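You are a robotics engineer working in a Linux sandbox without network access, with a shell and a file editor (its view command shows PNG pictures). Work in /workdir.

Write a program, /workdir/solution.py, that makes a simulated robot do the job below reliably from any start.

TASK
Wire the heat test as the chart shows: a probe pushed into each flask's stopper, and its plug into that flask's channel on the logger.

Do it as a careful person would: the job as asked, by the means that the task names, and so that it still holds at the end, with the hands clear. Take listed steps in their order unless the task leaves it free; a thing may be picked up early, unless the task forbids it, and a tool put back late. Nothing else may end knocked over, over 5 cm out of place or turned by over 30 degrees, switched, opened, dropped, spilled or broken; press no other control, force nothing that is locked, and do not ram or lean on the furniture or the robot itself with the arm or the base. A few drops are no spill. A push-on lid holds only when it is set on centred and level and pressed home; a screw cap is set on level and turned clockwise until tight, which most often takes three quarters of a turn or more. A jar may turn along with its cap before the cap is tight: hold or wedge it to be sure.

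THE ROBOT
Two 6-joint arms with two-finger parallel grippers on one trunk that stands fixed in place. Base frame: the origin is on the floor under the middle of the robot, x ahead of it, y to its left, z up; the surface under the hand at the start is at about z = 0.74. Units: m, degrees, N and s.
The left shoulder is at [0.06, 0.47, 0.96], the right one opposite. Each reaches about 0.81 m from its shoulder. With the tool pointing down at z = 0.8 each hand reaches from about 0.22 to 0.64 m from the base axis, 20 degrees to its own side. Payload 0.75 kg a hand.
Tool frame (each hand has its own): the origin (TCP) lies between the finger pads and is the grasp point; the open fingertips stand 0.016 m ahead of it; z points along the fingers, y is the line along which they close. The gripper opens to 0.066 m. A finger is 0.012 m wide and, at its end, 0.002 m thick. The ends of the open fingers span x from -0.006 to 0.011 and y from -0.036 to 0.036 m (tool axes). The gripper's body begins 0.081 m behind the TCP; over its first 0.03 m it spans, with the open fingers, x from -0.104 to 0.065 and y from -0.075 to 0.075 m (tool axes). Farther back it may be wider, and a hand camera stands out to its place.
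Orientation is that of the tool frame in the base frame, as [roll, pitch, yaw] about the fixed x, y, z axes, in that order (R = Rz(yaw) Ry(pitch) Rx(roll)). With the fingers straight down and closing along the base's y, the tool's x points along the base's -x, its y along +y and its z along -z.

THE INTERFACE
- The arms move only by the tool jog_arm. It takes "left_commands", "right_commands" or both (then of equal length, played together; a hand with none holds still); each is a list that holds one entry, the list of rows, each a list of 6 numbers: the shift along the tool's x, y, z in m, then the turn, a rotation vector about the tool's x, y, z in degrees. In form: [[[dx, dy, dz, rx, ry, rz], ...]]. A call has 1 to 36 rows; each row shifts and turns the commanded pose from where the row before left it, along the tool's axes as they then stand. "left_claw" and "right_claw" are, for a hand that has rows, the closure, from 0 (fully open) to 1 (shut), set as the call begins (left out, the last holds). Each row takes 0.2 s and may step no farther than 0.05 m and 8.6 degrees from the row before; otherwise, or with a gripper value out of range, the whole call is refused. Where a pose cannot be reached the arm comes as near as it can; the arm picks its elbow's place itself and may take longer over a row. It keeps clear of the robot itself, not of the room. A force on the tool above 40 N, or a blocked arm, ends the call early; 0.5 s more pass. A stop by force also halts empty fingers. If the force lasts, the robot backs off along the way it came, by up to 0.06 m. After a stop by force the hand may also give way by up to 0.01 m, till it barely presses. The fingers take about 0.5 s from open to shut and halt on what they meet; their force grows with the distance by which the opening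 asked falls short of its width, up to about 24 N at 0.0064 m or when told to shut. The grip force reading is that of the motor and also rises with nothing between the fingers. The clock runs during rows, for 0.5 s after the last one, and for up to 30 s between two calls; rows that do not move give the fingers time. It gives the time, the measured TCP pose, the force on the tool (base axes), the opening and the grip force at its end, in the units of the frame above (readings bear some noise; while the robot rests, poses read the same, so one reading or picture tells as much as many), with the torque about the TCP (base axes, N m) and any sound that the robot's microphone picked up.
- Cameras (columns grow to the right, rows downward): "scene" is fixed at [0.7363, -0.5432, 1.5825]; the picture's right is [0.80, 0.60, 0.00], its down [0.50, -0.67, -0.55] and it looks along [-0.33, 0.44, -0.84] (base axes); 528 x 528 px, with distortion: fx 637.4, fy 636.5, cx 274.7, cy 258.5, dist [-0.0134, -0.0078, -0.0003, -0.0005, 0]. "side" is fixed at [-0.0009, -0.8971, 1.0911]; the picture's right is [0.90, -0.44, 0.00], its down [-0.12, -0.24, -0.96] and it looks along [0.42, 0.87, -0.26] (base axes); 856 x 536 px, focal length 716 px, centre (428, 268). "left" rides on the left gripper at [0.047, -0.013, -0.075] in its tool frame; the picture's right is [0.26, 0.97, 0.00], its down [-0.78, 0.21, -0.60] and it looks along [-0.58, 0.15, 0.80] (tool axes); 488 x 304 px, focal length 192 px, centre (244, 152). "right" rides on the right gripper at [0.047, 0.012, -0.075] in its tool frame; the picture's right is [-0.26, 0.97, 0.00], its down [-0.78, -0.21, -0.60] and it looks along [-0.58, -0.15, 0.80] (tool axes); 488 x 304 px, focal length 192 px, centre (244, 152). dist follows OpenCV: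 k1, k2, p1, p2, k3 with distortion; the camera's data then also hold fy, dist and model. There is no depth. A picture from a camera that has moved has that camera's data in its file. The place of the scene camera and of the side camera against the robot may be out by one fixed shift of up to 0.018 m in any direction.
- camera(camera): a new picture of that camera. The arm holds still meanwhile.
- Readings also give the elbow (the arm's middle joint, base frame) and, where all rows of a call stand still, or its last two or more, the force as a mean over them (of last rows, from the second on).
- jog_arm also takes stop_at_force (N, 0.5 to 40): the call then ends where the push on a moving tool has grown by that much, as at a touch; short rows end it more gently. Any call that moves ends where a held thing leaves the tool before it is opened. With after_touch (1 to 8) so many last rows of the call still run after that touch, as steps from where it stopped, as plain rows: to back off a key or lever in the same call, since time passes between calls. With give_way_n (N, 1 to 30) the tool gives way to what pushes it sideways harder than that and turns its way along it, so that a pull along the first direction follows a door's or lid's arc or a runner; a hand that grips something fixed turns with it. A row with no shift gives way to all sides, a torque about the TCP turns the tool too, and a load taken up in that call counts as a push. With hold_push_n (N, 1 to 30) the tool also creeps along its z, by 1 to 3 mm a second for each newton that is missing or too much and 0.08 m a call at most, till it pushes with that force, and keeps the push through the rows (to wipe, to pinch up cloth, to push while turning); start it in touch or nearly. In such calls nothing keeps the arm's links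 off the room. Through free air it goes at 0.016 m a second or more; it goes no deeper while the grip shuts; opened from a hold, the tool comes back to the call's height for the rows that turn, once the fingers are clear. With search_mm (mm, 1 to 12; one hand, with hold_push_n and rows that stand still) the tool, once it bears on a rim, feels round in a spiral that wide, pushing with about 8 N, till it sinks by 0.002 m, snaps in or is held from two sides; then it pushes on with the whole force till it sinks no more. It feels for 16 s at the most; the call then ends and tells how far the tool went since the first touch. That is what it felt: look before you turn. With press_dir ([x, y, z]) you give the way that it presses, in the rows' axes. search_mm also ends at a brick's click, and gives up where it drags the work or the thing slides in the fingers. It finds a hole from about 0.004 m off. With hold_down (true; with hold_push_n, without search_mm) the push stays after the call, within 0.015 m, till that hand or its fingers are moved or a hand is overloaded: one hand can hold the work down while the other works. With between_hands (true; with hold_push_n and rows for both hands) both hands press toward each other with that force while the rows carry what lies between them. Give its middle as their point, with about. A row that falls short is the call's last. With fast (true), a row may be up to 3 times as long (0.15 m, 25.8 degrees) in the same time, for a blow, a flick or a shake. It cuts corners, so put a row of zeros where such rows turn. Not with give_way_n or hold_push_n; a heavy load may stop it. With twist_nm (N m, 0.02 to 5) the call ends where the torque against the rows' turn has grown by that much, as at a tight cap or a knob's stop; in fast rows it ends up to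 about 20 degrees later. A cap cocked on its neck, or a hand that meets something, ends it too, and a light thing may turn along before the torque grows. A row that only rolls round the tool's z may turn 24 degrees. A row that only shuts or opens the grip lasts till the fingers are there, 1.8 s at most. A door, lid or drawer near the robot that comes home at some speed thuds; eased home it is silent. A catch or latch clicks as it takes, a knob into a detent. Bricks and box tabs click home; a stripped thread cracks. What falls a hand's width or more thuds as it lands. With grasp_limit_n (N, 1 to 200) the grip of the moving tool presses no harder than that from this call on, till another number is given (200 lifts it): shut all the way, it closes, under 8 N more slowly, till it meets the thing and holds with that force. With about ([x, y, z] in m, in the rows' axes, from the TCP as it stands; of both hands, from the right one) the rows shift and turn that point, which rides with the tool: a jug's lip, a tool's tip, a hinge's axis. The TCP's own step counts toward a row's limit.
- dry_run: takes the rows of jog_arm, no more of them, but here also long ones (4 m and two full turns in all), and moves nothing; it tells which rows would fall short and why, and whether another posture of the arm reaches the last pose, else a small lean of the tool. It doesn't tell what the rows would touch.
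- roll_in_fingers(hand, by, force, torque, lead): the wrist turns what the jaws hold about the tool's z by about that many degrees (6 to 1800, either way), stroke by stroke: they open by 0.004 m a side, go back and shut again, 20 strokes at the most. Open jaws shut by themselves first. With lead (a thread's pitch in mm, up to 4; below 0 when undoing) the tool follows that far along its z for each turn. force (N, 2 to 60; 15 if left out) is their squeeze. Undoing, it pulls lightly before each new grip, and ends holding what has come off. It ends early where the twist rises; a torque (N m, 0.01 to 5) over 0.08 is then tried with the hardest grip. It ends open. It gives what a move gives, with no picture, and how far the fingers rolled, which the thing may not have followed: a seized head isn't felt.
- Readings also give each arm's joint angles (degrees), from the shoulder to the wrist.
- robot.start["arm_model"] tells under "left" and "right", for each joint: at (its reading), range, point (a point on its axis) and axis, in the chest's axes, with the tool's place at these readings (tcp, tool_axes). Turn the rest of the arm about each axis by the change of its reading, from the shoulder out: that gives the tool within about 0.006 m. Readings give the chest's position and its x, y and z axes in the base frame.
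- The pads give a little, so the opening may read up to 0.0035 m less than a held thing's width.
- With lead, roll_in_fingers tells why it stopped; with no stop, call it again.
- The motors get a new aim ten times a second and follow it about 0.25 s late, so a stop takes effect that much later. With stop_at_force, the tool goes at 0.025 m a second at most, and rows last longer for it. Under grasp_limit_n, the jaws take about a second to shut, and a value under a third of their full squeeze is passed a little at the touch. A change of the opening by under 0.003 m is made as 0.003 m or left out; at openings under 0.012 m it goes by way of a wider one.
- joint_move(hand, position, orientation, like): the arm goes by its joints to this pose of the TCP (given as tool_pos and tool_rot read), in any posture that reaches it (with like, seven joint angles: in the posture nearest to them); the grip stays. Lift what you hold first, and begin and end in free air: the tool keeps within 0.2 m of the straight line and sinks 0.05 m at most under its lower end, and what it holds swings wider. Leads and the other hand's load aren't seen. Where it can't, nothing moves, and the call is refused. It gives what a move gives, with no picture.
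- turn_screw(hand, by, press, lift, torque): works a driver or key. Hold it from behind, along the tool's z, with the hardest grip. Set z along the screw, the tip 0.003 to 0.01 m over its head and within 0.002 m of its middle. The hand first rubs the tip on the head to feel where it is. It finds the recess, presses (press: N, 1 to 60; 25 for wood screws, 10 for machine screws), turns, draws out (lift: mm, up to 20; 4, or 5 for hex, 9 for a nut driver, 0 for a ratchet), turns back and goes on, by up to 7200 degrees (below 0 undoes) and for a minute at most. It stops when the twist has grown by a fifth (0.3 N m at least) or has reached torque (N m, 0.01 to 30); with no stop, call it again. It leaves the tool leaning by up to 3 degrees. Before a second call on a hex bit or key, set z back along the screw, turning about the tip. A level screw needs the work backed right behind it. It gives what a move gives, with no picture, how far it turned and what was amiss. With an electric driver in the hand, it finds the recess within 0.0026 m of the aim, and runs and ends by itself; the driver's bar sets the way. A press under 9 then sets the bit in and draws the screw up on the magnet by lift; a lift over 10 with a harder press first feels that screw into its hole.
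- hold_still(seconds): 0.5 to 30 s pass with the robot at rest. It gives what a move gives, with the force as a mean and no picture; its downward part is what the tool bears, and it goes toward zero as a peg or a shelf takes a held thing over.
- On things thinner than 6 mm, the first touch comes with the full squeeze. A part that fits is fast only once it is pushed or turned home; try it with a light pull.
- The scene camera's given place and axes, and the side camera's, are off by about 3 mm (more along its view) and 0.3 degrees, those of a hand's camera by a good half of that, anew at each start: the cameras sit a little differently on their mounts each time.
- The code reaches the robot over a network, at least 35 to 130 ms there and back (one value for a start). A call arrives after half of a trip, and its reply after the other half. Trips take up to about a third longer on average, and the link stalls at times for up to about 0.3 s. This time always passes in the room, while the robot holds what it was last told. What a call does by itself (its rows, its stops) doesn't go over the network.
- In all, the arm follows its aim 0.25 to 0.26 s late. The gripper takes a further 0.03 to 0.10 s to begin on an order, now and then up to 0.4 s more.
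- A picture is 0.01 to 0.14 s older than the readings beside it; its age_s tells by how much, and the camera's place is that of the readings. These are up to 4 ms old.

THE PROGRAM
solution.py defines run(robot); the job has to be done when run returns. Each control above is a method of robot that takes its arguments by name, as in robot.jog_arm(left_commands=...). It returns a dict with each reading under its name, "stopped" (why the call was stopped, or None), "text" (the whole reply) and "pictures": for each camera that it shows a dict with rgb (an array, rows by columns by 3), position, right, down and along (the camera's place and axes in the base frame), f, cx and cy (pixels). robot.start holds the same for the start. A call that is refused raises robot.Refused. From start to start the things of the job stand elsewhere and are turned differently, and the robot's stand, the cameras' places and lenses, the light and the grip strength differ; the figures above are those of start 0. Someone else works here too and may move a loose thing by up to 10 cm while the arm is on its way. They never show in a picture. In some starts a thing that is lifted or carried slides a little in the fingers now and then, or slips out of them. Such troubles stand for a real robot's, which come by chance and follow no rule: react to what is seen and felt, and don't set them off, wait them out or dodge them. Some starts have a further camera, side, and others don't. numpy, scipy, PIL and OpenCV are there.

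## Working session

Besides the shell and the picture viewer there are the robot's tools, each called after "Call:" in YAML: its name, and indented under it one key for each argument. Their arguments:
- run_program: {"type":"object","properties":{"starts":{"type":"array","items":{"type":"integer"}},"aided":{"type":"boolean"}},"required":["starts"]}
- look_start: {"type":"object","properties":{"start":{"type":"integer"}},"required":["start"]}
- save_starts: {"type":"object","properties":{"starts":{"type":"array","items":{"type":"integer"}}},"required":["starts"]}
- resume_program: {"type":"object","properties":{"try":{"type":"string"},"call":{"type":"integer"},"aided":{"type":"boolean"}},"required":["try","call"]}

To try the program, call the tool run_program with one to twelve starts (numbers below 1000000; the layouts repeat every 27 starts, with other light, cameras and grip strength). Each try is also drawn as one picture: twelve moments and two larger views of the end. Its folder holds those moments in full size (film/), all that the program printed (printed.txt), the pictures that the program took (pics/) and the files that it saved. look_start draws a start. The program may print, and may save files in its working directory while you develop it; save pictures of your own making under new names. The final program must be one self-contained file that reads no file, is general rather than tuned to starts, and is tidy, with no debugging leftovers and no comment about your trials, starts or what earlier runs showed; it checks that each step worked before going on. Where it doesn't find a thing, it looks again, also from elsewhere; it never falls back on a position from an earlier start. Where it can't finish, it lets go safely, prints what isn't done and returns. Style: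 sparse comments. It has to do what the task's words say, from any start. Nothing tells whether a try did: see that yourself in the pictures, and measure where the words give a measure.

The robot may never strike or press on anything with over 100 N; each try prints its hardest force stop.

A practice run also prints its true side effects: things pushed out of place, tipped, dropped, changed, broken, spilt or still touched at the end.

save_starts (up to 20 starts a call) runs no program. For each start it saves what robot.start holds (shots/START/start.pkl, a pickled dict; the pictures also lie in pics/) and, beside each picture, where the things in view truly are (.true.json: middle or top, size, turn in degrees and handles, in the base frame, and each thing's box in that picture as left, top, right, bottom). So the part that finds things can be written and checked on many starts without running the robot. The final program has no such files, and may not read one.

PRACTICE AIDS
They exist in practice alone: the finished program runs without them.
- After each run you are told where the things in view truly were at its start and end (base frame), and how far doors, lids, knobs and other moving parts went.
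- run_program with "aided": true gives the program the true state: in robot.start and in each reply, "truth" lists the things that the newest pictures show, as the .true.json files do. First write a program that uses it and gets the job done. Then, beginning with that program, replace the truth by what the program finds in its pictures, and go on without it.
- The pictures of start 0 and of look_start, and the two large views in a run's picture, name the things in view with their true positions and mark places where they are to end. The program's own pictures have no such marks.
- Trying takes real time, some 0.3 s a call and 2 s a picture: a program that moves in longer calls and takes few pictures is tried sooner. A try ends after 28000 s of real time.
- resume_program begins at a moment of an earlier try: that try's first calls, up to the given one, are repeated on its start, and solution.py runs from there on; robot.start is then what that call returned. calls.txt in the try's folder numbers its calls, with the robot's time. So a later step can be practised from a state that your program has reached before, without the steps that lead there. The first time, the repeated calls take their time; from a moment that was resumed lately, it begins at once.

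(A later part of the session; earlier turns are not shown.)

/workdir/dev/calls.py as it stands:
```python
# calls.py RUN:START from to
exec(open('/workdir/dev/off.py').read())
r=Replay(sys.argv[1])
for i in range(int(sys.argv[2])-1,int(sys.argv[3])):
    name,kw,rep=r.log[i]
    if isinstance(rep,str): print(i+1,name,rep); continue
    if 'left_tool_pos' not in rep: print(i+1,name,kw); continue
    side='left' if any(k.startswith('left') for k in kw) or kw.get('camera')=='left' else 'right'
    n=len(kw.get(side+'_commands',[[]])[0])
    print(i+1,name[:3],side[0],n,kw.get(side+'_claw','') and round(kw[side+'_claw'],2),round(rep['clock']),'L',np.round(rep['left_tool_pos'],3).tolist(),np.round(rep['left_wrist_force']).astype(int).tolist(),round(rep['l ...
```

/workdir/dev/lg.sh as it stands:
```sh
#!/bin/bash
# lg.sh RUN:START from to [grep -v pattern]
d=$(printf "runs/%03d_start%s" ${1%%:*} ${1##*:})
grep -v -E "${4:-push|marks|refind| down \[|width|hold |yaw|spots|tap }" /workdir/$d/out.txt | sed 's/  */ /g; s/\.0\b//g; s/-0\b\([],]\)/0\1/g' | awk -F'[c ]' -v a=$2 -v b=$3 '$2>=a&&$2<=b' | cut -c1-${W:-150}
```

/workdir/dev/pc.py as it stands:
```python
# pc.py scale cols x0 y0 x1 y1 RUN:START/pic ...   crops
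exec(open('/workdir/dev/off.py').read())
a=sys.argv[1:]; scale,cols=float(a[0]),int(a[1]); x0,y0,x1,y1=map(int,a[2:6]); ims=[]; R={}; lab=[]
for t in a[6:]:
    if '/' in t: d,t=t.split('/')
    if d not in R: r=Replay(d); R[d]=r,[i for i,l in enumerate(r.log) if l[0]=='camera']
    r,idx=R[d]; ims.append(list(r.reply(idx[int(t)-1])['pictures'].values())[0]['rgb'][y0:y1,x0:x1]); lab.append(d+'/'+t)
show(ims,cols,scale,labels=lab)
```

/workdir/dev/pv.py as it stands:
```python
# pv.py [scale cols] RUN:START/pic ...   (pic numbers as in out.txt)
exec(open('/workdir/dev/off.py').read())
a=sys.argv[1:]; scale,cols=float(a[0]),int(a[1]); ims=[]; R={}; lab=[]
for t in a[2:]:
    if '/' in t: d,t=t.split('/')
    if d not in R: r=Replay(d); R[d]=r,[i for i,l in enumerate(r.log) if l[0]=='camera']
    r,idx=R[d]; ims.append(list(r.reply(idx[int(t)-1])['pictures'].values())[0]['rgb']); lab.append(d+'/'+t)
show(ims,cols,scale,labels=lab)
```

View /workdir/v/a.png

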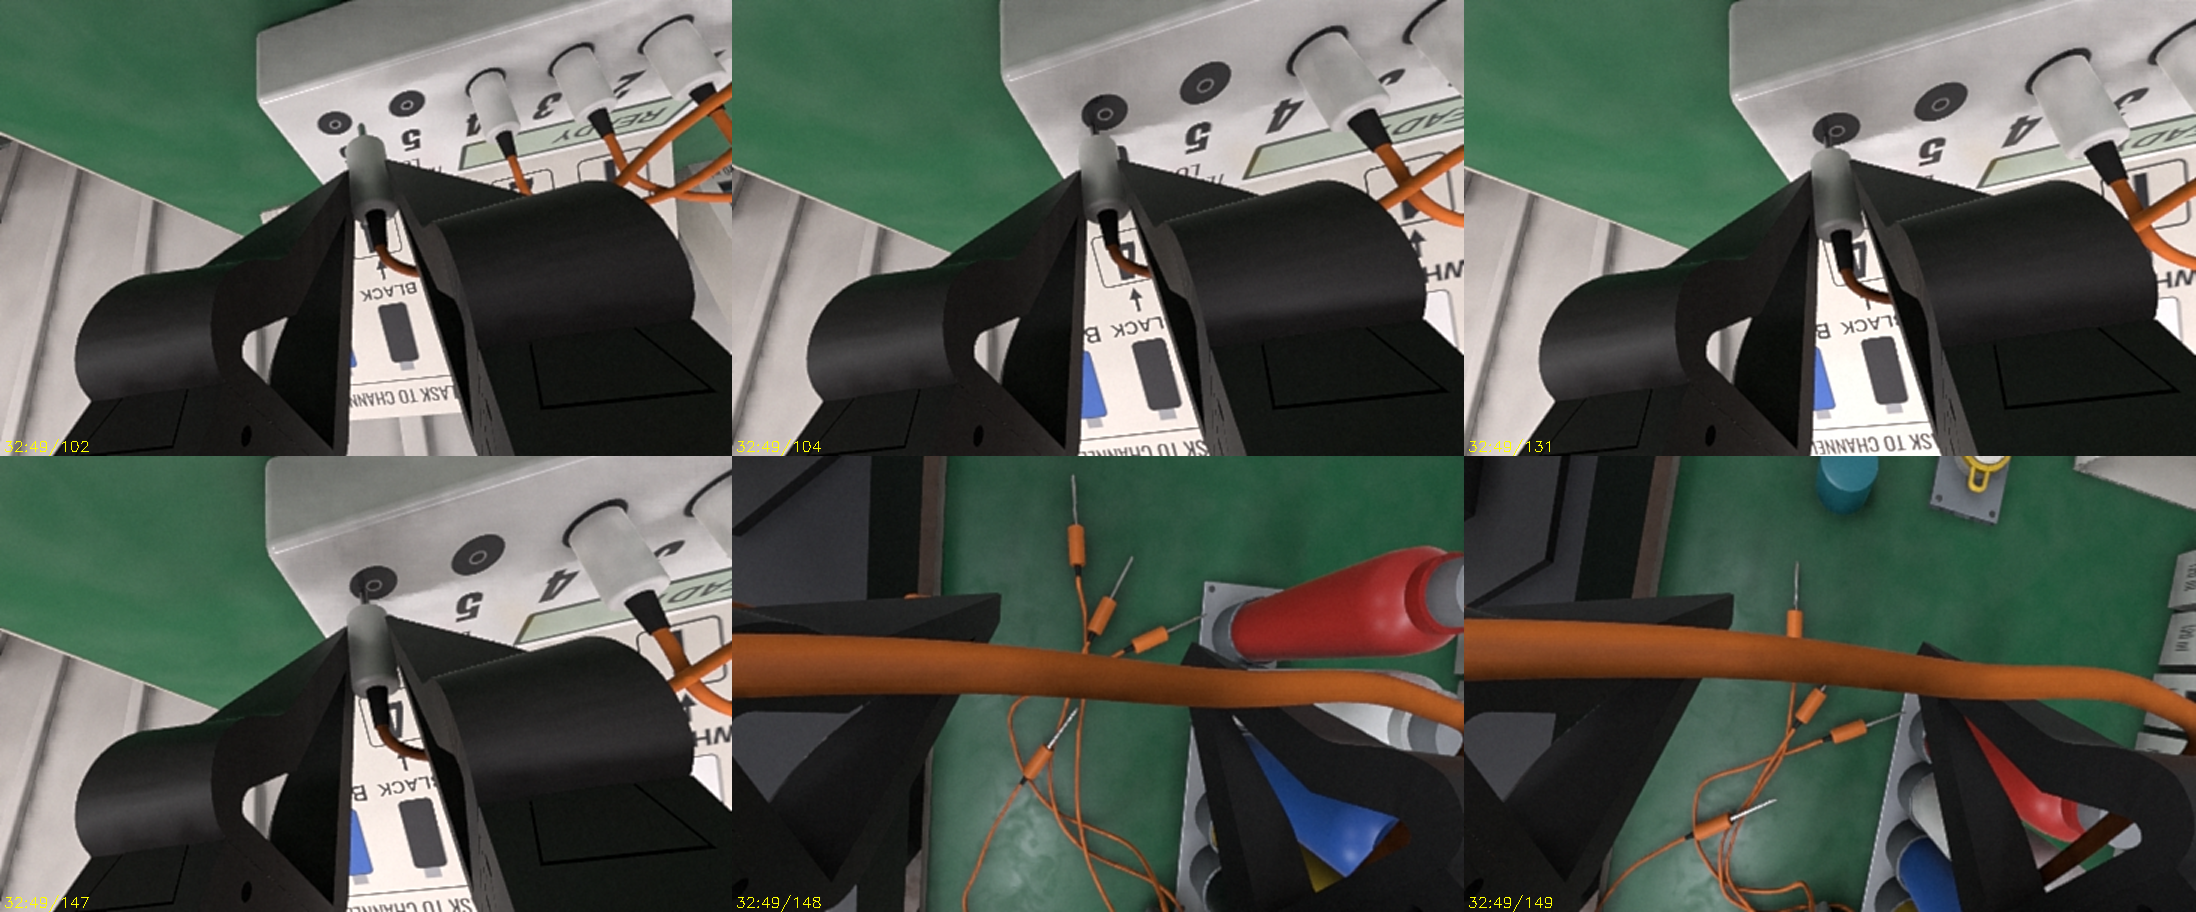

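```bash
cd /workdir && dev/lg.sh 32:49 440 625 'push|chamfer|refind|down \[|width|aim|carry|spots|lead on|logger|tap |scan|plans|hold out' | cut -c1-120 | head -50; python3 dev/pv.py 1.3 3 32:49/95 117 125 126 127 94
```

```text
[c443 p93] partner {3: 4, 1: 3, 0: 2, 4: 0, 2: 1}
[c445 p94] pin 0.2 0.6 2.93
[c445 p94] marks [[-29.25, 1.75], [2.5, 1.75], [13.25, 0]] 10.1
[c445 p94] hold [ 0.1 0.5 -0.3] [-1.3 -1.1] 1.4 1.1 True
[c445 p94] yaw 0 slack [26.] gap [0.0126]
[c447 p95] == grasp probe 1 [0.2683 0.3609] [0.01 1. ] [20. 0. 0.]
[c472 p100] pin 0.2 1.7 2.08
[c472 p100] marks [[-21.5, 0], [6.5, 0], [22, -2.25]] 0
[c472 p100] hold [ 7.9 -0.8 -1.8] [ 4.2 -2.7] 26.4 5.7 False
[c472 p100] tip at [240. 74.]
[c479 p103] pin 0 -1.7 1.98
[c479 p103] marks [[-27, -0.75], [2.25, -0.75], [10.75, 0]] 5
[c479 p103] hold [-0.7 -0.1 -0.6] [-4.3 -0.3] 1.6 1.3 True
[c479 p103] tip at [240. 79.]
[c488 p104] mouth [0.1 0.4 0.5] shift -3.5
[c495 p107] pin 0 0.6 2.55
[c495 p107] marks [[-26.5, -0.5], [4.5, -0.5], [13, -0.25]] 7.1
[c495 p107] hold [-0.1 -0.1 -0.2] [-0.9 -0.5] 0.3 0.2 True
[c495 p107] tip at [240. 79.]
[c505 p108] mouth [-0.4 -0. 1. ] shift -3.5
[c512 p111] pin 0 0.6 2.51
[c512 p111] marks [[-26.5, -0.5], [5.25, -0.5], [13.75, -0.25]] 8.1
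[c512 p111] hold [ 0. -0. -0.1] [ 0.1 -0.4] 0.1 0 True
[c512 p111] tip at [240. 79.]
[c522 p112] mouth [-0.1 -0.2 0.6] shift -3.5
[c529 p115] pin 0 0.6 2.53
[c529 p115] marks [[-26.5, -0.5], [5.25, -0.5], [13.75, -0.25]] 8.1
[c529 p115] hold [ 0.1 -0. -0.1] [ 0.1 -0.4] 0.1 0 True
[c529 p115] tip at [240. 79.]
[c541 p116] mouth [-0.1 -0. 0.7] shift -3.5
[c541 p116] Trying again with the plug for socket 6: a plug did not find its opening.
[c541 p116] lay probe 1 [0.34 0.22] [0.26 0.97] 0.47
[c546 p116] lay plug 2 [ 0.32 -0.26] [ 0. -1.] True
[c565 p121] == grasp plug 2 [ 0.3233 -0.2861] [-1. -0.] [43. 0. 0.]
[c578 p124] pin 0.2 4.6 0.89
[c578 p124] marks [[-28.25, 0.75], [1, 0.75], [9.5, -0.5]] 0.6
[c578 p124] hold [-0.7 -0.2 -0.9] [-10.5 -2.2] 5.5 3.9 False
[c578 p124] yaw 0 slack [27.] gap [0.0119]
[c580 p125] == grasp probe 1 [0.3338 0.2221] [0.47 0.88] [43. 0. 0.]
[c604 p130] pin -0.2 -2.9 2.06
[c604 p130] marks [[-28.25, -0.25], [1.75, -0.25], [10.25, 0]] 7.9
[c604 p130] hold [-1. -0. -0.5] [-5.9 -0.8] 1.5 1.3 True
[c604 p130] tip at [241. 86.]
[c617 p131] mouth [ 2.7 0. -1.4] shift -2.5
[c624 p134] pin 0 0 2.66
[c624 p134] marks [[-27.5, -0.25], [4.5, -0.25], [13, -0.25]] 11.7
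[c624 p134] hold [-0.2 0. 0. ] [-1.2 -0.7] 0.3 0.1 True
[c624 p134] tip at [241. 87.]
```

View /workdir/v/a.png

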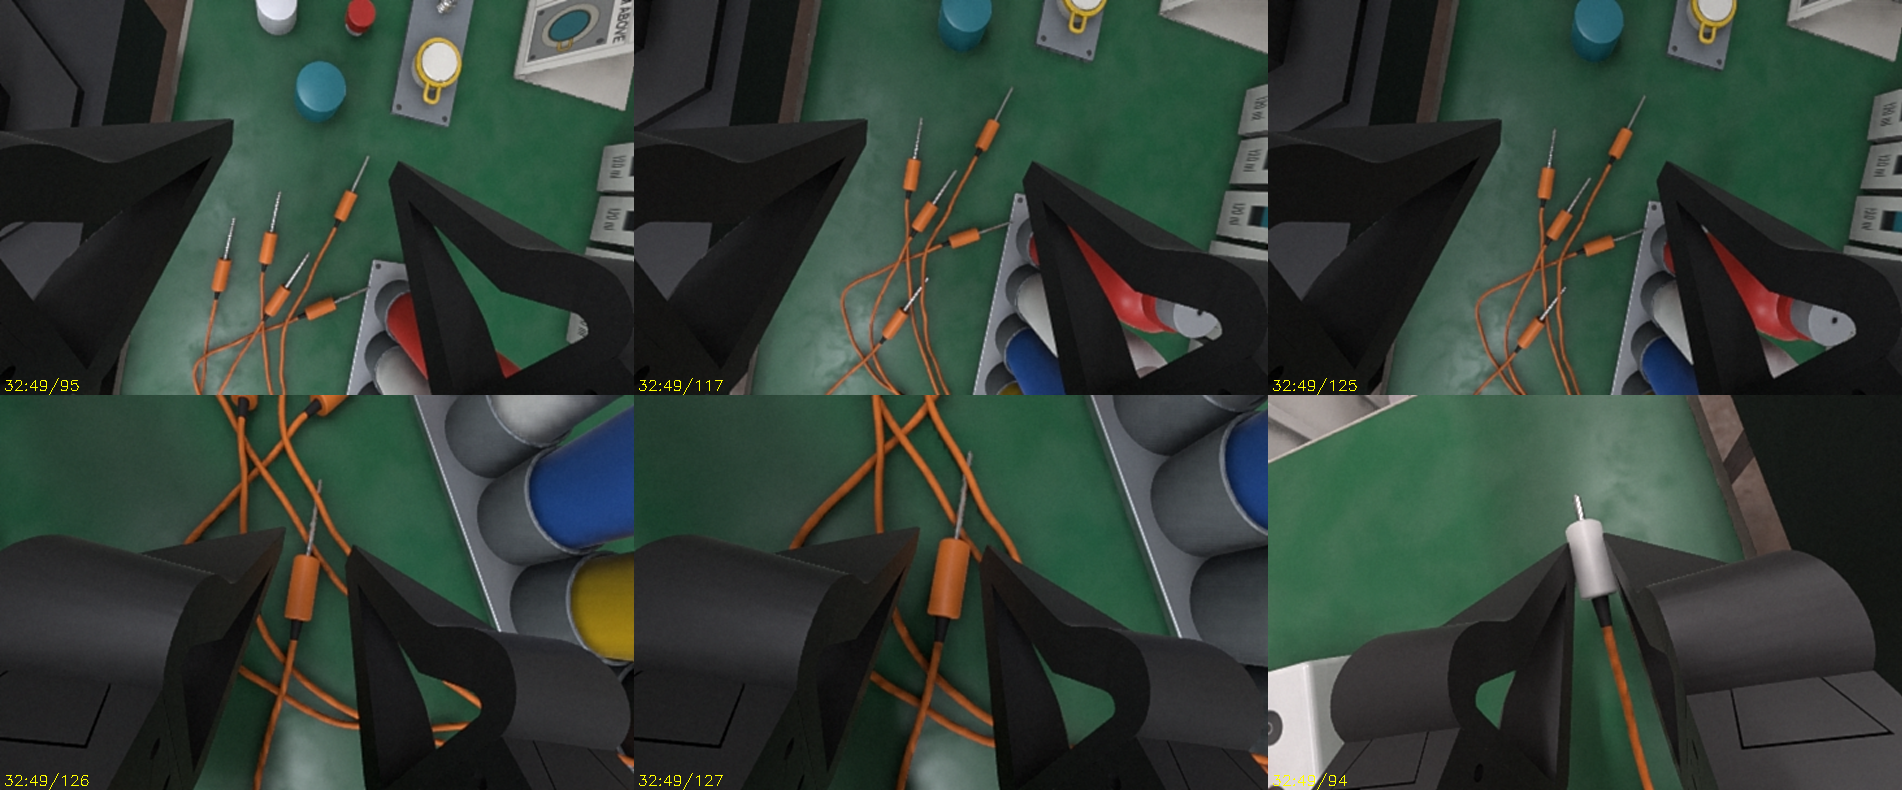

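```bash
cd /workdir && X='push|chamfer|marks|pin |hold \[|width|tip at|aim|spots|lead on|tap |mouth|logger 0|yaw'; dev/lg.sh 32:46 325 375 "$X" | cut -c1-120; python3 dev/calls.py 32:46 352 366 | cut -c1-120; dev/lg.sh 32:46 490 535 "$X" | cut -c1-120;  python3 dev/calls.py 32:46 524 533 | cut -c1-120; echo; dev/lg.sh 32:53 290 315 "$X" | cut -c1-120; python3 dev/calls.py 32:53 302 312 | cut -c1-120
```

```text
[c332 p73] scan probe 1 looks; {0: [0, 0], 1: [0, -1], 2: [0, -2], 3: [-4, 0], 4: [0, 0]} 5
[c337 p75] scan plug 1 looks; {3: [0, 0], 4: [0, 0]} 2
[c337 p75] plans 9 7
[c337 p75] == grasp plug 3 [ 0.2652 -0.2704] [-0.01 -1. ] [40. 0. 0.]
[c340 p76] refind (array([-1.4, 0. , 0. ]), np.float64(-0.7), np.float64(2.2))
[c342 p77] refind (array([ 0.3, -0.1, 0. ]), np.float64(-0.7), np.float64(2.7))
[c344 p77] down [ 0.2 1.1 -0.7] [-1.3 -1. 2.4]
[c349 p78] scan probe 1 looks; {0: [0, 1], 1: [1, -26], 2: [0, 1], 3: [0, 1], 4: [1, 1]} 5
[c349 p78] partner {2: 4, 0: 3, 1: 2, 3: 1}
[c353 p80] scan probe 1 looks; {0: [0, 0], 1: [0, -1], 2: [0, 0], 3: [0, 0], 4: [0, 0]} 5
[c353 p80] == grasp probe 1 [0.27 0.3246] [0.03 1. ] [20. 0. 0.]
[c356 p81] refind (array([0.6, 1.2, 0. ]), np.float64(-0.4), np.float64(2.3))
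[c358 p82] refind (array([ 0. , -0.5, 0. ]), np.float64(0.5), np.float64(2.9))
[c360 p82] down [ 0.1 -1. 0. ] [-4.1 2.5 10.4]
[c361 p82] Trying again with the plug for socket 4: the left arm was stopped (stopped in row 1 (left hand): the force on
[c363 p82] lay plug 3 [ 0.32 -0.28] [ 0. -1.] True
[c371 p83] scan probe 1 looks; {0: [-1, 0], 1: [-3, -1], 2: [-1, 0], 3: [-1, 0], 4: [-1, 0]} 5
352 jog l 1  494 L [0.332, 0.334, 1.02] [4, -2, 1] 66.0 R [0.265, -0.276, 0.825] [2, 2, -3] 12.9  
353 camera {'camera': 'left'}
354 jog l 4 0.59 498 L [0.331, 0.334, 1.021] [5, -2, 2] 27.1 R [0.265, -0.276, 0.826] [1, 2, -4] 12.9  
355 jog l 8  501 L [0.267, 0.327, 0.808] [1, -2, 2] 27.1 R [0.265, -0.276, 0.826] [2, 2, -2] 12.9  
356 camera {'camera': 'left'}
357 jog l 3  502 L [0.272, 0.331, 0.781] [1, -2, 2] 27.1 R [0.265, -0.276, 0.826] [1, 2, -3] 12.9  
358 camera {'camera': 'left'}
359 jog l 2  504 L [0.272, 0.331, 0.764] [-2, 3, 2] 27.1 R [0.265, -0.276, 0.826] [2, 2, -3] 12.9  
360 jog l 2  504 L [0.274, 0.328, 0.758] [-4, 2, 10] 27.4 R [0.265, -0.276, 0.826] [1, 2, -3] 12.9  
361 jog l 4 1.0 505 L [0.273, 0.328, 0.758] [0, 0, 2] 12.9 R [0.265, -0.276, 0.826] [1, 1, -1] 12.9  stopped in row 1 (l
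362 jog l 4 0.59 507 L [0.273, 0.328, 0.758] [-1, 1, 2] 26.7 R [0.265, -0.276, 0.826] [0, 0, -1] 12.9  
363 jog l 5  508 L [0.273, 0.329, 0.799] [0, -1, -4] 26.7 R [0.265, -0.276, 0.826] [0, 1, 0] 12.9  
364 jog r 4  512 L [0.273, 0.328, 0.8] [0, -1, -4] 26.7 R [0.32, -0.266, 0.786] [-3, -2, 2] 12.9  
365 jog r 3  513 L [0.273, 0.328, 0.8] [1, 0, -3] 26.7 R [0.322, -0.268, 0.766] [1, 1, 2] 12.9  
366 jog r 3  515 L [0.274, 0.328, 0.8] [1, 0, -3] 26.7 R [0.32, -0.269, 0.755] [1, 0, 2] 12.9  
[c491 p104] scan plug 1 looks; {4: [1, -2]} 1
[c491 p104] plans None 41
[c491 p104] == grasp plug 4 [ 0.2186 -0.3165] [-0.01 -1. ] [ 0. 20. 0.]
[c494 p105] refind (array([-1. , 2.5, 0. ]), np.float64(-3.6), np.float64(1))
[c496 p106] refind []
[c498 p106] down [0.5 0.4 1.9] [ 0.6 -2.8 17.5]
[c500 p106] lay plug 4 [ 0.32 -0.32] [ 0. -1.] True
[c508 p107] scan plug 1 looks; {4: [-3, -1]} 1
[c508 p107] == grasp plug 4 [ 0.3172 -0.3211] [ 0. -1.] [43. 0. 0.]
[c511 p108] refind (array([-0.8, -0.5, 0. ]), np.float64(-0.7), np.float64(2.3))
[c513 p109] refind (array([-0.2, 0. , 0. ]), np.float64(-0.2), np.float64(2.7))
[c517 p109] down [ 0.5 0.3 -0.1] [ 1.7 1.9 -3.5]
[c519 p109] partner {2: 4, 0: 3, 1: 2, 3: 1, 4: 0}
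[c523 p111] scan probe 1 looks; {0: [1, -21], 1: [0, 0], 2: [0, 0], 3: [0, 0], 4: [0, 0]} 5
[c523 p111] == grasp probe 0 [0.2293 0.3109] [-0.05 1. ] [ 0. -10. 0.]
[c526 p112] refind (array([-0.1, 1. , 0. ]), np.float64(-0), np.float64(2.6))
[c528 p113] refind (array([1. , 0.1, 0. ]), np.float64(0.6), np.float64(3.1))
[c530 p113] down [1.3 0.6 2.6] [-1.3 4.8 29.5]
[c531 p113] Trying again with the plug for socket 6: the left arm was stopped (stopped in row 1 (left hand): the force o
[c533 p113] lay plug 4 [ 0.32 -0.24] [ 0. -1.] True
524 jog l 4 0.59 743 L [0.333, 0.331, 1.018] [2, -1, 2] 26.7 R [0.314, -0.311, 0.809] [2, 2, -3] 12.9  
525 jog l 8  745 L [0.232, 0.317, 0.805] [2, -1, 2] 26.7 R [0.314, -0.311, 0.809] [2, 2, -4] 12.9  
526 camera {'camera': 'left'}
527 jog l 3  746 L [0.229, 0.316, 0.776] [1, 0, 2] 26.7 R [0.314, -0.31, 0.809] [1, 1, -4] 12.9  
528 camera {'camera': 'left'}
529 jog l 2  748 L [0.23, 0.316, 0.761] [0, -1, 3] 26.7 R [0.314, -0.31, 0.81] [3, 2, -4] 12.9  
530 jog l 2  749 L [0.231, 0.316, 0.758] [-1, 5, 30] 25.4 R [0.314, -0.31, 0.81] [2, 1, -3] 12.9  
531 jog l 4 1.0 750 L [0.232, 0.316, 0.757] [2, -1, 4] 13.2 R [0.314, -0.31, 0.809] [2, 2, -1] 12.9  stopped in row 1 (l
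532 jog l 4 0.59 751 L [0.227, 0.316, 0.758] [-8, 1, 13] 25.7 R [0.314, -0.31, 0.81] [-2, -2, 0] 12.9  
533 jog l 5  753 L [0.235, 0.32, 0.798] [0, 0, -4] 27.4 R [0.314, -0.31, 0.81] [-1, -2, -1] 12.9  

[c303 p58] seat True 1.3
[c303 p58] lay probe 2 [0.36 0.38] [0. 1.] 0.52
[c307 p58] Going on although the left arm was stopped (stopped in row 1 (left hand): the force on the tool passed its li
[c310 p59] scan probe 1 looks; {0: [-1, -2], 1: [-2, -3], 2: [-2, 12], 3: [25, -6], 4: [-9, -27]} 5
[c315 p61] scan plug 1 looks; {1: [1, 1], 2: [4, 1], 3: [1, 1]} 3
[c315 p61] plans 4 7
[c315 p61] == grasp plug 3 [ 0.3211 -0.4175] [-0.1 -0.99] [43. 0. 0.]
302 jog r 4 0.0 375 L [0.388, 0.382, 1.01] [0, -1, -1] 12.6 R [0.428, -0.105, 0.821] [3, 5, -5] 65.5  
303 camera {'camera': 'right'}
304 jog l 12  380 L [0.36, 0.378, 0.791] [2, -1, 2] 12.6 R [0.428, -0.106, 0.822] [2, 3, -3] 65.5  
305 jog l 3  381 L [0.358, 0.379, 0.768] [1, 0, 3] 12.6 R [0.428, -0.106, 0.822] [2, 2, -2] 65.5  
306 jog l 3  382 L [0.358, 0.378, 0.764] [-11, 1, 27] 12.6 R [0.428, -0.106, 0.822] [1, 3, -3] 65.5  
307 jog l 4 0.59 383 L [0.357, 0.378, 0.764] [-2, 1, 8] 25.9 R [0.428, -0.105, 0.822] [0, -1, 1] 65.5  stopped in row 1 
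308 jog l 4 0.0 385 L [0.356, 0.377, 0.764] [-3, 2, 2] 65.9 R [0.428, -0.105, 0.822] [0, 0, 1] 65.5  
309 jog l 9  387 L [0.256, 0.4, 0.957] [1, 1, -3] 65.9 R [0.428, -0.105, 0.822] [0, -1, 0] 65.5  
310 camera {'camera': 'left'}
311 jog r 2  392 L [0.256, 0.4, 0.958] [0, 0, -3] 65.9 R [0.427, -0.106, 0.854] [3, 4, -4] 65.5  
312 jog r 23  397 L [0.256, 0.4, 0.959] [1, -1, -3] 65.9 R [0.542, -0.241, 0.951] [-9, -6, -2] 65.5  
```

```bash
cd /workdir && X='push|chamfer|pin |width|lead on|logger 0|refind|down \[|carry|tap |plans|scan'; dev/lg.sh 32:46 895 1135 "$X" | cut -c1-100 | awk '{ORS=/tip at|marks|hold \[/?" | ":"\n"; $1="";print}' | cut -c1-210; echo; dev/lg.sh 32:48 470 560 "$X" | cut -c1-100 | awk '{ORS=/tip at|marks|hold \[/?" | ":"\n"; $1="";print}' | cut -c1-210
```

```text
 p172] seat True 0.3
 p173] == grasp probe 2 [0.3755 0.3683] [0.7 0.72] [43. 0. 0.]
 p176] marks [[-37.75, 0.25], [2.5, 0.25], [52.25, -0.25]] 8.4 |  p176] hold [-1.1 -0.4 1. ] [ 2.6 -0.3] 1.4 1.3 True |  p176] yaw 10 slack [24.] gap [0.0121]
 p179] marks [[-36.75, 0.25], [2.25, 0.25], [49.5, 0.25]] 2.2 |  p179] hold [-0.2 -0.2 0.1] [-0.1 0.4] 0.1 0.1 False |  p179] tip at [269. 12.] |  p179] spots [[2.9, -5.7], [-2.1, -1.2], [0.2, -4.4]]
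 p182] marks [[-36.75, 0.25], [2.5, 0.25], [49, 0.25]] 3.1 |  p182] hold [-0.2 -0.2 0.3] [-0.8 0.5] 0.3 0.2 False |  p182] tip at [269. 10.] |  p182] spots [[0, -4.6], [-2.9, -2.5], [1.6, -4.1]]
 p185] marks [[-36.75, 0.5], [2.25, 0.5], [38.25, -2.5]] 1.3 |  p185] hold [-1.4 -0.5 1. ] [-11.5 -0.7] 8.3 0 False |  p185] tip at [270. 9.] |  p185] spots [[-2, -2.7], None, [2.9, -3.9]]
 p188] marks [[-36.75, 1], [2.25, 1], [36.75, -2.75]] 1.8 |  p188] hold [-1.6 -0.4 1.1] [-13.1 -1. ] 11.1 0 False |  p188] tip at [271. 9.] |  p188] spots [[-0.1, -6.8], [-2.8, -2.5], [0.7, -3.8]]
 p191] marks [[-36.75, 0.5], [2, 0.5], [47.75, -0.25]] 3.2 |  p191] hold [-0.2 -0.2 -0.1] [-1.8 0.2] 0.2 0 False |  p191] tip at [270. 9.] |  p191] spots [[-1.7, -2.4], [-3.3, -2.2], [0.6, -6.9]]
 p191] Trying again with the probe for socket 3: a probe did not find its opening.
 p191] lay probe 2 [0.32 0.38] [0. 1.] 0.52
 p192] == grasp probe 2 [0.3225 0.3805] [-0.46 0.89] [43. 0. 0.]
 p195] marks [[-35.5, 0], [4.75, 0], [54, -0.25]] 7.3 |  p195] hold [ 0.9 -0.5 1. ] [ 2.3 -0.2] 1.4 1.4 True |  p195] yaw 10 slack [26.] gap [0.0139]
 p198] marks [[-36.75, -0.5], [2.5, -0.5], [32.5, -2]] 2 |  p198] hold [-2.8 -0.8 1.9] [-16.2 0.7] 24.6 0.5 False |  p198] tip at [267. 7.] |  p198] spots [[1.3, -4.4], None, [0.2, -3.8]]
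 p201] marks [[-36.5, -0.25], [2.5, -0.25], [48.75, 0.25]] 1.6 |  p201] hold [-0.1 -0.3 0.1] [-1. 0.7] 0.4 0.3 False |  p201] tip at [267. 5.] |  p201] spots [[2.2, -5.7], None, [-0.4, -4.2]]
 p204] marks [[-36.75, 0.75], [2.25, 0.75], [47.75, 0.75]] 2 |  p204] hold [-0.3 0.1 0.2] [-1.8 0.8] 0.3 0 False |  p204] tip at [268. 5.] |  p204] spots [[-2.9, -2.6], None, [-2.3, -2.2]]
 p207] marks [[-36.5, 0.5], [2.5, 0.5], [47.75, 0]] 3.3 |  p207] hold [-0.1 -0.1 0.2] [-2.1 0.4] 0.3 0.1 False |  p207] tip at [269. 4.] |  p207] spots [[0.5, -6.3], [-2.6, -1.8], [2.5, -4.1]]
 p210] marks [[-36.75, 0.75], [2.25, 0.75], [47.25, 0]] 2.9 |  p210] hold [-0.3 -0. 0.2] [-2.4 0.3] 0.4 0 False |  p210] tip at [269. 4.] |  p210] spots [[-1.9, -2.4], None, [2, -4.7]]
 p210] Trying again with the probe for socket 3: a probe did not find its opening.
 p210] lay probe 2 [0.32 0.32] [0. 1.] 0.47
 p211] == grasp probe 2 [0.3215 0.3382] [-0.27 0.96] [43. 0. 0.]
 p214] marks [[-32.75, 0.5], [7, 0.5], [50.5, -0.25]] 6.4 |  p214] hold [ 2.8 -0.2 1. ] [-2.6 0.2] 2.3 0.9 True |  p214] yaw 10 slack [26.] gap [0.0161]
 p217] marks [[-36.5, -0.5], [3.5, -0.5], [49.5, 1]] 2.3 |  p217] hold [-0.9 -0.4 0.8] [-0.1 1.1] 1.8 1 False |  p217] tip at [268. 9.] |  p217] spots [[-0.9, -1.9], [-1.8, -1.2], [-1.3, -2.7]]
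 p220] marks [[-36, 0.25], [3.25, 0.25], [45.75, 1]] 2.3 |  p220] hold [-0.6 -0.1 0.7] [-3.7 1.4] 1.9 0.2 False |  p220] tip at [269. 7.] |  p220] spots [[-2.4, -2.8], [-2.3, -1.5], [-2.5, -2.9]]
 p223] marks [[-36.25, 0.25], [2.75, 0.25], [37, -2.25]] 0.6 |  p223] hold [-1.9 -0.6 1.3] [-11.5 -0.3] 11.4 0.1 False |  p223] tip at [268. 5.] |  p223] spots [[-2.2, -2.7], None, [-1.9, -2.6]]
 p226] marks [[-36.25, 0.5], [2.75, 0.5], [44.25, 0.25]] 2.6 |  p226] hold [-0.7 -0.1 0.5] [-5. 0.9] 2 0.1 False |  p226] tip at [270. 5.] |  p226] spots [[-1.7, -4.1], [-2, -1.2], [-1.3, -3.4]]
 p229] marks [[-36.25, 0.5], [2.75, 0.5], [43, 1.5]] 1.8 |  p229] hold [-0.8 0.2 0.7] [-6.3 2.1] 3.4 0.1 False |  p229] tip at [269. 3.] |  p229] spots [[-2.7, -2.7], [-1.9, -1], [-1.7, -2.6]]
 p229] Trying again with the probe for socket 3: a probe did not find its opening.
 p229] lay probe 2 [0.32 0.26] [0. 1.] 0.41
 p230] == grasp probe 2 [0.3234 0.2743] [-0.01 1. ] [43. 0. 0.]
 p233] marks [[-33.5, 1], [6, 1], [49, -0.25]] 8.8 |  p233] hold [ 2. -0. 0.9] [-3.2 0.1] 1.9 0.5 True |  p233] yaw 10 slack [25.] gap [0.0151]
 p236] marks [[-36.5, -0.25], [3.5, -0.25], [49.5, 0.75]] 3 |  p236] hold [-0.9 -0.3 0.8] [-0.1 0.8] 1.6 0.9 False |  p236] tip at [269. 12.] |  p236] spots [[-1.5, -2.2], [-1.7, -1], [-2.2, -3.1]]
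 p239] marks [[-36, 0.5], [3.25, 0.5], [46.5, 0.25]] 4.5 |  p239] hold [-0.5 -0.1 0.6] [-3. 0.6] 1.2 0.1 True |  p239] tip at [268. 17.] |  p239] spots [[-1.7, -2.8], [-2.4, -0.9], [-1.6, -3.2]]
 p240] mouth [ 1.8 2.3 -1.4] shift -0.5
 p240] aim [-1.5 1.5 0. ] at [-2.8 1.5 -9.8]

 p98] hold out [0.34 0.2 1. ] 0.03
 p101] marks [[-28.5, 0.25], [0.5, 0.25], [9, 0.5]] 0.7 |  p101] hold [-1. 0.1 -1. ] [-11.4 -0.9] 5.2 4.5 False |  p101] tip at [238. 84.] |  p101] spots [[1.4, 0], [1.1, 0.1], [1.1, 0.1]]
 p104] marks [[-28.25, -0.75], [2.75, -0.75], [11.25, 0]] 13 |  p104] hold [-0.7 -0.1 -0.2] [-4.4 -0.4] 0.8 0.3 True |  p104] tip at [238. 88.] |  p104] spots [[1.1, 0.4], [0.7, 0], [1, 0]]
 p105] mouth [ 1.2 -0.4 -1. ] shift -1.5
 p108] marks [[-28.5, -0.5], [4.75, -0.5], [14.5, -0.25]] 13.4 |  p108] hold [-0.2 0. 0.3] [ 2.1 -0.2] 0.4 0.3 True |  p108] tip at [237. 88.] |  p108] spots [[1.1, 0.1], [1, -0.1], [0.7, 0.1]]
 p109] mouth [ 1. -0.1 -0.6] shift -1.5
 p112] marks [[-28.5, -0.5], [4.25, -0.5], [14.25, -0.25]] 14.4 |  p112] hold [-0.1 0. 0.2] [ 1.3 -0.3] 0.2 0.1 True |  p112] tip at [237. 87.] |  p112] spots [[0.9, 0.3], [0.9, 0.1], [0.7, 0.1]]
 p113] mouth [ 1.1 -0.2 -0.6] shift -1.5
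 p116] marks [[-28.25, -0.75], [4, -0.75], [13.5, -0.25]] 13.8 |  p116] hold [-0. -0.1 0.1] [-0.6 -0.4] 0.1 0 True |  p116] tip at [237. 87.] |  p116] spots [[1.2, 0.2], [0.8, -0.1], [0.9, 0.4]]
 p117] mouth [ 0.7 0. -0.4] shift -1.5
 p117] Trying again with the plug for socket 6: a plug did not find its opening.
 p117] lay probe 0 [0.36 0.22] [0.5 0.87] 0.52
```

```bash
cd /workdir && grep -H "seat" runs/03[12]_*/out.txt | awk '$NF>1.9 || $(NF-1)=="False"' | cut -c1-80; n=$(grep -n "seat True 3" runs/032_start51/out.txt | head -1 | cut -d: -f1); sed -n "$((n-22)),$((n+14))p" runs/032_start51/out.txt | sed 's/  */ /g' | cut -c1-110
```

```text
runs/031_start39/out.txt:[c954 p203] seat True 3.0
runs/031_start39/out.txt:[c973 p204] seat True 3.3
runs/031_start41/out.txt:[c265 p63] seat False 6.7
runs/031_start41/out.txt:[c472 p94] seat False 5.7
runs/031_start43/out.txt:[c436 p88] seat False 5.2
runs/032_start44/out.txt:[c656 p121] seat True 2.0
runs/032_start51/out.txt:[c745 p134] seat False 3.0
runs/032_start51/out.txt:[c765 p135] seat True 3.0
runs/032_start52/out.txt:[c300 p81] seat False 5.5
runs/032_start52/out.txt:[c510 p115] seat False 5.2
runs/032_start53/out.txt:[c147 p41] seat False 9.0
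runs/032_start53/out.txt:[c283 p57] seat False 9.0
runs/032_start53/out.txt:[c400 p74] seat False 9.8
runs/032_start53/out.txt:[c546 p95] seat False 9.3
runs/032_start53/out.txt:[c655 p110] seat False 8.5
[c726 p133] push [ 2.1 0.7 -36.9] [ 0. -1.4 5.5] 2 [ 0.2 -0.3 -0.3] False
[c727 p133] push [ 1.1 1.3 -38.9] [-1.8 3.1 4.4] 3 [ 0.3 -0. -0. ] False
[c728 p133] push [ 1.8 0.4 -41.6] [-0.7 0.9 5.9] 2 [ 0.2 -0.2 -0.5] False
[c729 p133] push [ 1.9 1.1 -45.5] [-1. 1.4 3.5] 1 [ 0.3 -0. -0.1] False
[c730 p133] push [ 2.8 -0.2 -46.3] [-1.4 0.7 7.3] 3 [ 0.3 -0.4 -0.8] False
[c731 p133] push [ 2.1 0.3 -46.8] [-3.3 4.6 4.8] 5 [ 0.1 0. -0.1] False
[c732 p133] push [ 2.5 0.9 -47. ] [ 0.4 -0.1 9. ] 8 [ 0.2 -0.3 0. ] False
[c733 p133] push [ 1.4 1.4 -47.5] [ 1.1 -2.1 8.4] 10 [ 0.1 0.1 -0.1] False
[c734 p133] push [ 2.2 1. -47.4] [-1. -0.4 12.9] 14 [ 0.2 -0.2 -0.4] False
[c735 p133] push [ 1.6 1.7 -48.1] [-4. 1.9 15.3] 16 [ 0.3 -0.2 -0.2] False
[c736 p133] push [ 1.9 0.8 -48.1] [-4.4 4.8 19.5] 19 [-0.1 -0.1 0.1] False
[c737 p133] push [ 1.5 2. -48.1] [-2.6 1.1 20.5] 22 [ 0.6 -0.1 -0.3] False
[c738 p133] push [ 1.6 1. -48.3] [ 1.2 -1. 27.8] 24 [ 0.2 0. -0.4] False
[c739 p133] push [ 1.6 1. -48.4] [-2.6 3.3 25.6] 27 [ 0.1 0. -0.3] False
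[c745 p134] seat False 3.0
[c753 p134] push [ 1.8 -1.2 -47.7] [-3.7 3.7 8. ] 4 [-0. -0.4 -0.6] False
[c754 p134] push [ 2.2 -1. -47.6] [-3.4 4.1 8. ] 8 [-0.1 -0.4 -0.2] False
[c755 p134] push [ 2.1 -0.6 -47.4] [-3.5 4.2 8.7] 11 [ 0.2 -0.3 0. ] False
[c756 p134] push [ 0.8 0.1 -47.6] [ 2. -2.3 9.2] 14 [-0.3 -0. 0. ] False
[c757 p134] push [ 1. 0.8 -48.1] [-4.1 2.9 15.4] 16 [ 0.3 -0.1 -0.1] False
[c758 p134] push [ 1. 1.2 -49. ] [-0.1 -0.5 20.5] 18 [ 0.3 -0.1 -0.3] True
[c759 p134] push [ 1.3 0.5 -49.8] [-1.8 4.6 22.2] 20 [-0.1 -0.1 -0. ] False
[c765 p135] seat True 3.0
[c767 p136] scan probe 1 looks; {2: [-0.0, -0.0], 4: [-0.0, -0.0]} 2
[c767 p136] plans 10 19
[c767 p136] == grasp probe 4 [0.3996 0.3505] [0.29 0.96] [43. 0. -6.]
[c770 p137] refind (array([ 0.2, -0.4, 0. ]), np.float64(-1.0), np.float64(2.4))
[c772 p138] refind (array([-0.3, 0. , 0. ]), np.float64(0.3), np.float64(3.0))
[c776 p138] down [ 1.7 -1.2 -0.1] [ 2.7 -2.7 -3.7]
[c777 p138] width 0.0133
[c780 p139] pin 0.2 -0.6 2.99
[c780 p139] marks [[-36.75, 1.25], [2.5, 1.25], [51.75, -0.25]] 7.7
[c780 p139] hold [-0.3 -0. 0.3] [ 2. -0.5] 0.2 0.1 True
[c780 p139] yaw 0 slack [29.] gap [0.0123]
[c788 p142] pin 0.2 1.1 2.43
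[c788 p142] marks [[-36.5, 0.25], [2.0, 0.25], [51.0, -0.25]] 7.1
[c788 p142] hold [ 0. -0.3 -0.3] [ 1.6 -0.2] 0.3 0.1 True
```

```bash
cd /workdir && python3 dev/pc.py 5 2 170 60 370 210 32:51/134 135 31:39/203 204; dev/lg.sh 32:53 125 170 'xx' | grep -E "push|seat|aim|tap" | cut -c1-100
```

```text
[c130 p40] tap [ 0.1 -2. -0.7] [-3.7 -0.6 7.9]
[c131 p40] aim [-0.8 0.7 0. ] at [-2.2 -1.3 -3.2]
[c132 p40] push [-1. -2.3 -4.1] [-2.6 -0.7 8.8] 5 [-0.3 -0.2 0.4] False
[c133 p40] push [-1. -2.3 -4.2] [-5.2 -5.5 9.8] 8 [-0.4 -0.2 0.6] False
[c134 p40] push [-1. -2.4 -4.8] [-5. -6.3 11.7] 10 [-0.2 0.1 0. ] False
[c135 p40] push [-1.2 -2. -6.1] [-0.4 0.2 14.1] 11 [-0.4 -0. 0.3] False
[c136 p40] push [-1.1 -2. -6.2] [-2.2 -0.1 16.1] 14 [-0.4 -0.1 0.4] False
[c137 p40] push [-1. -2.2 -6.5] [-1.5 -2.2 21.4] 17 [-0.3 -0.1 0.4] False
[c138 p40] push [-0.9 -2.2 -6.4] [-2.1 0.3 20.4] 20 [-0.1 -0.1 0.2] False
[c139 p40] push [-0.8 -2.4 -6.4] [-1.8 -2.6 21.9] 23 [-0. -0.1 0.2] False
[c140 p40] push [-0.8 -2.5 -7. ] [ 3.2 3.1 28.8] 25 [ 0. -0. 0.4] False
[c141 p40] push [-0.8 -2.2 -6.9] [-2.3 -1.9 25.9] 29 [ 0.2 0.1 -0. ] False
[c147 p41] seat False 9
[c154 p41] push [-0.5 -1.7 -6.6] [-6. -5.3 9.1] 5 [-0.2 -0.3 0.1] False
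[c155 p41] push [-0.5 -2. -6.7] [-3.2 -4.1 8.7] 7 [-0.1 -0.1 -0. ] False
[c156 p41] push [-0.4 -2. -7.4] [-1.7 -0.1 13.5] 10 [-0.2 -0.2 0.2] False
[c157 p41] push [-0.7 -1.9 -8. ] [-1.3 -0.9 15.3] 12 [-0. -0.2 0.4] False
[c158 p41] push [-0.5 -1.8 -8.1] [-6.2 -5.3 16.5] 15 [-0.3 -0.1 -0. ] False
[c159 p41] push [-0.5 -2.1 -8.2] [ 1. 2.6 14.5] 18 [ 0.2 -0.1 0.2] False
[c160 p41] push [ -2.1 -1.5 -13.9] [ 1.3 1.6 16. ] 14 [-0. 0.1 -0.1] True
[c161 p41] push [ -1.3 -1.8 -14.1] [-10.9 -11.3 24.4] 17 [ 0.1 -0.2 -0.3] False
[c167 p42] seat True 1.5
```

View /workdir/v/a.png

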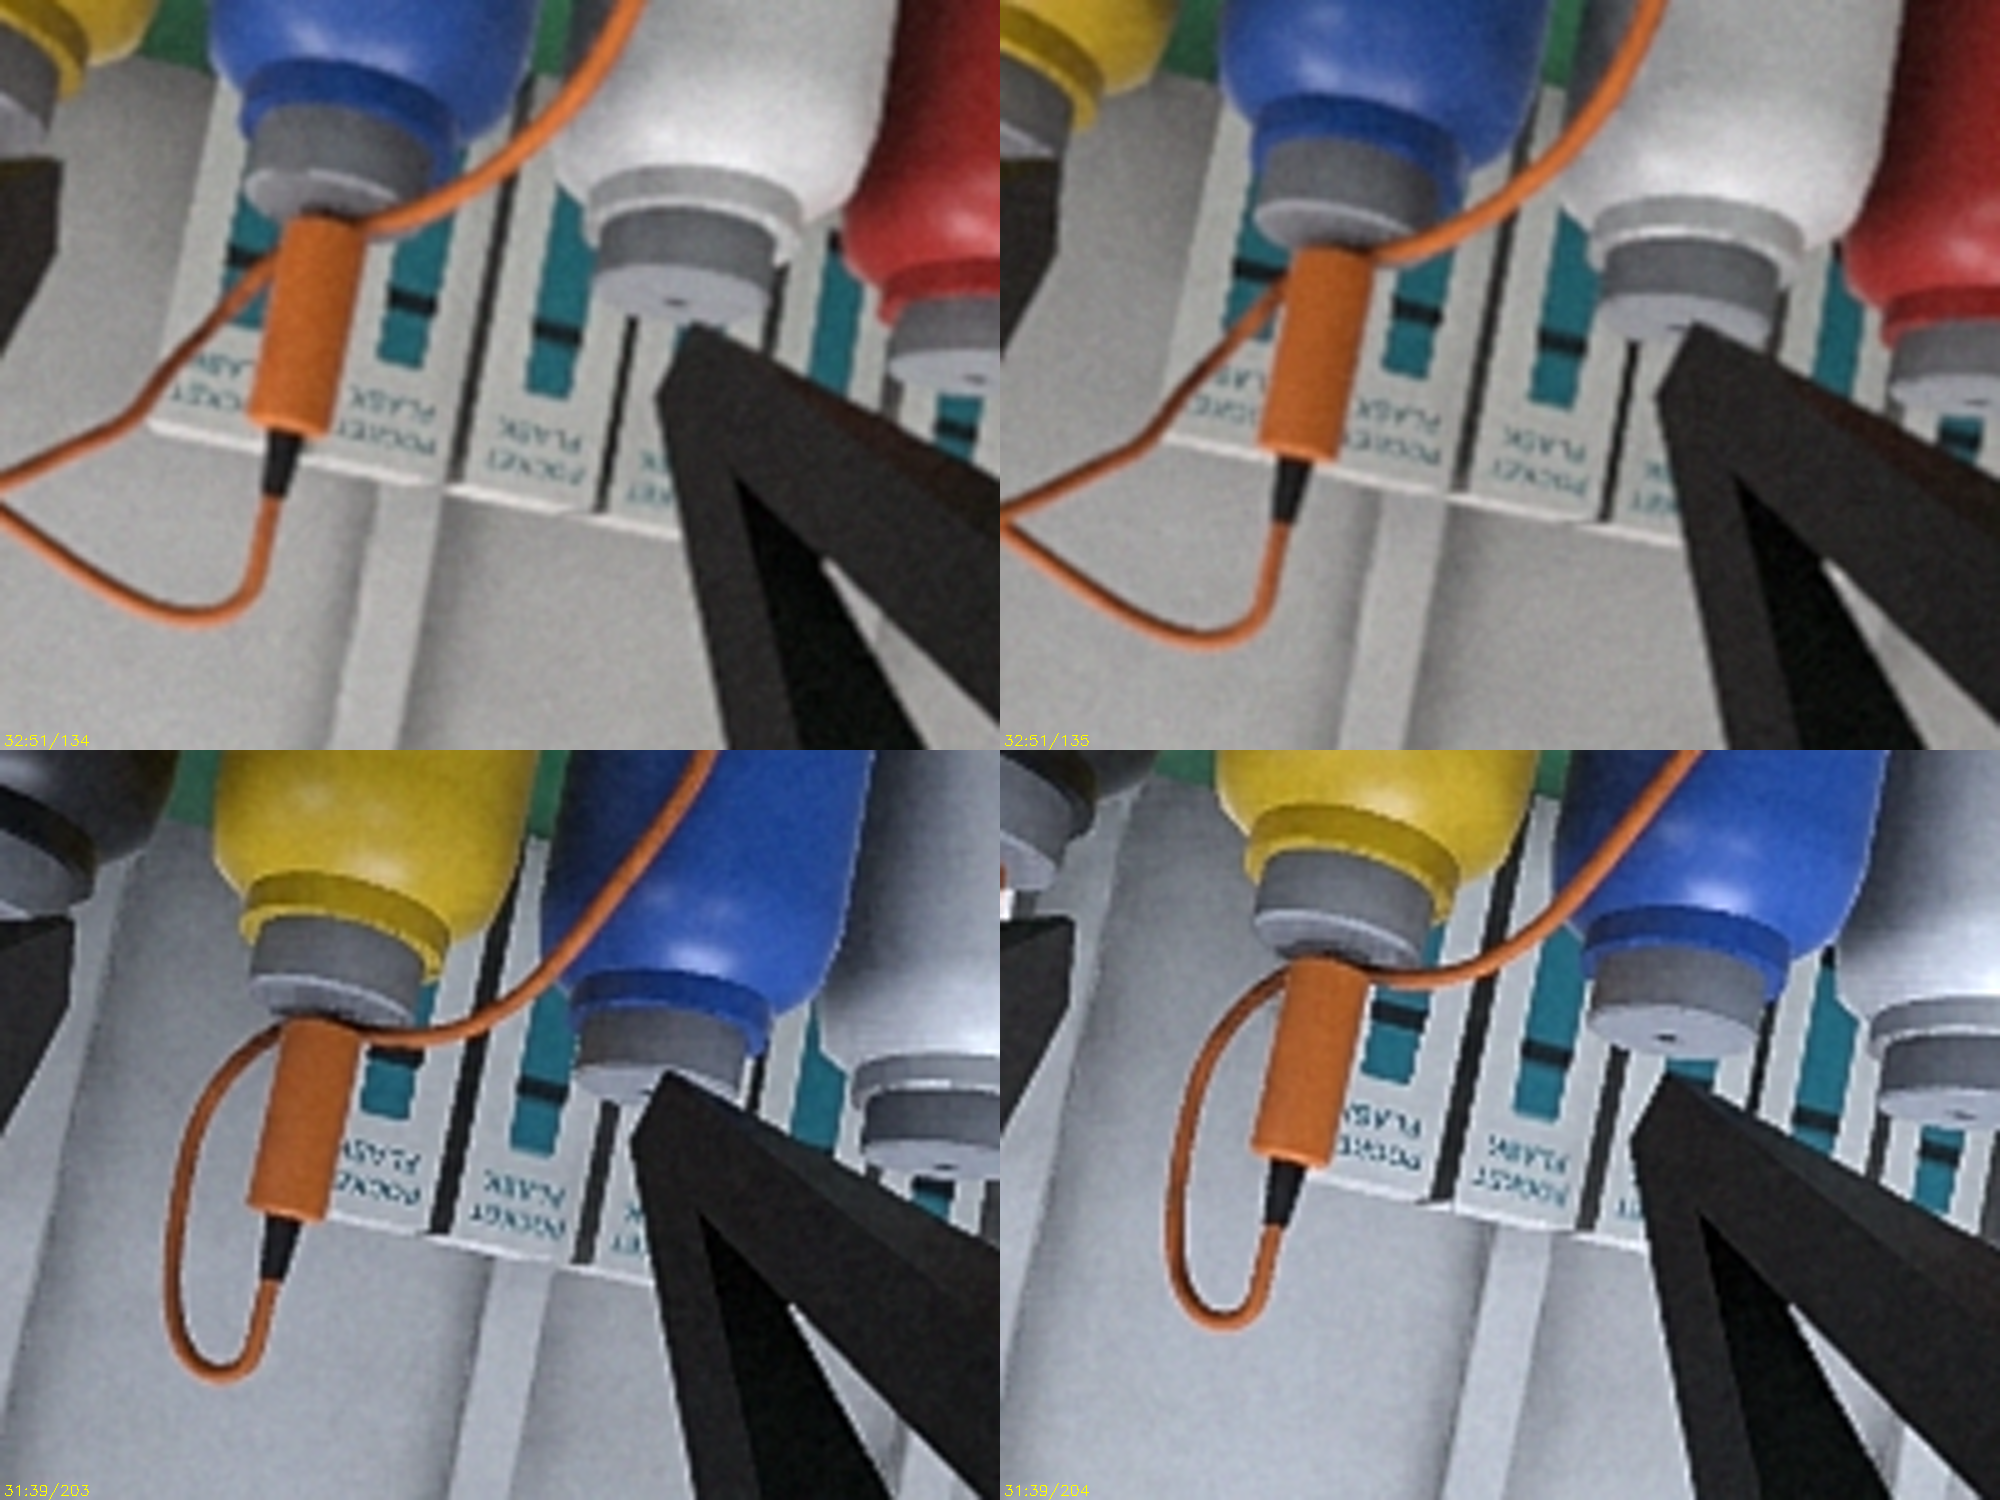

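```bash
cd /workdir && python3 dev/pv.py 1.25 3 32:51/126 129 133 31:39/195 198 202 32:51/142 143 125; dev/lg.sh 32:51 680 722 'push|chamfer|pin |width|lead on|logger 0|refind|down \[|carry|tap |marks|hold' | cut -c1-110
```

```text
[c684 p126] yaw 0 slack [36.] gap [0.014]
[c691 p129] tip at [264. 13.]
[c691 p129] spots [[-0.5, -0.2], [-1.2, -0.2], [-0.9, -0.1]]
[c698 p132] tip at [266. 13.]
[c698 p132] spots [[-1, -0.4], [-1.1, 0.1], [0, -2.3]]
[c708 p133] mouth [ 0.8 -2.8 0.3] shift 0.3
[c716 p133] aim [-1.8 1. 0. ] at [-2.5 0.8 -7.8]
```

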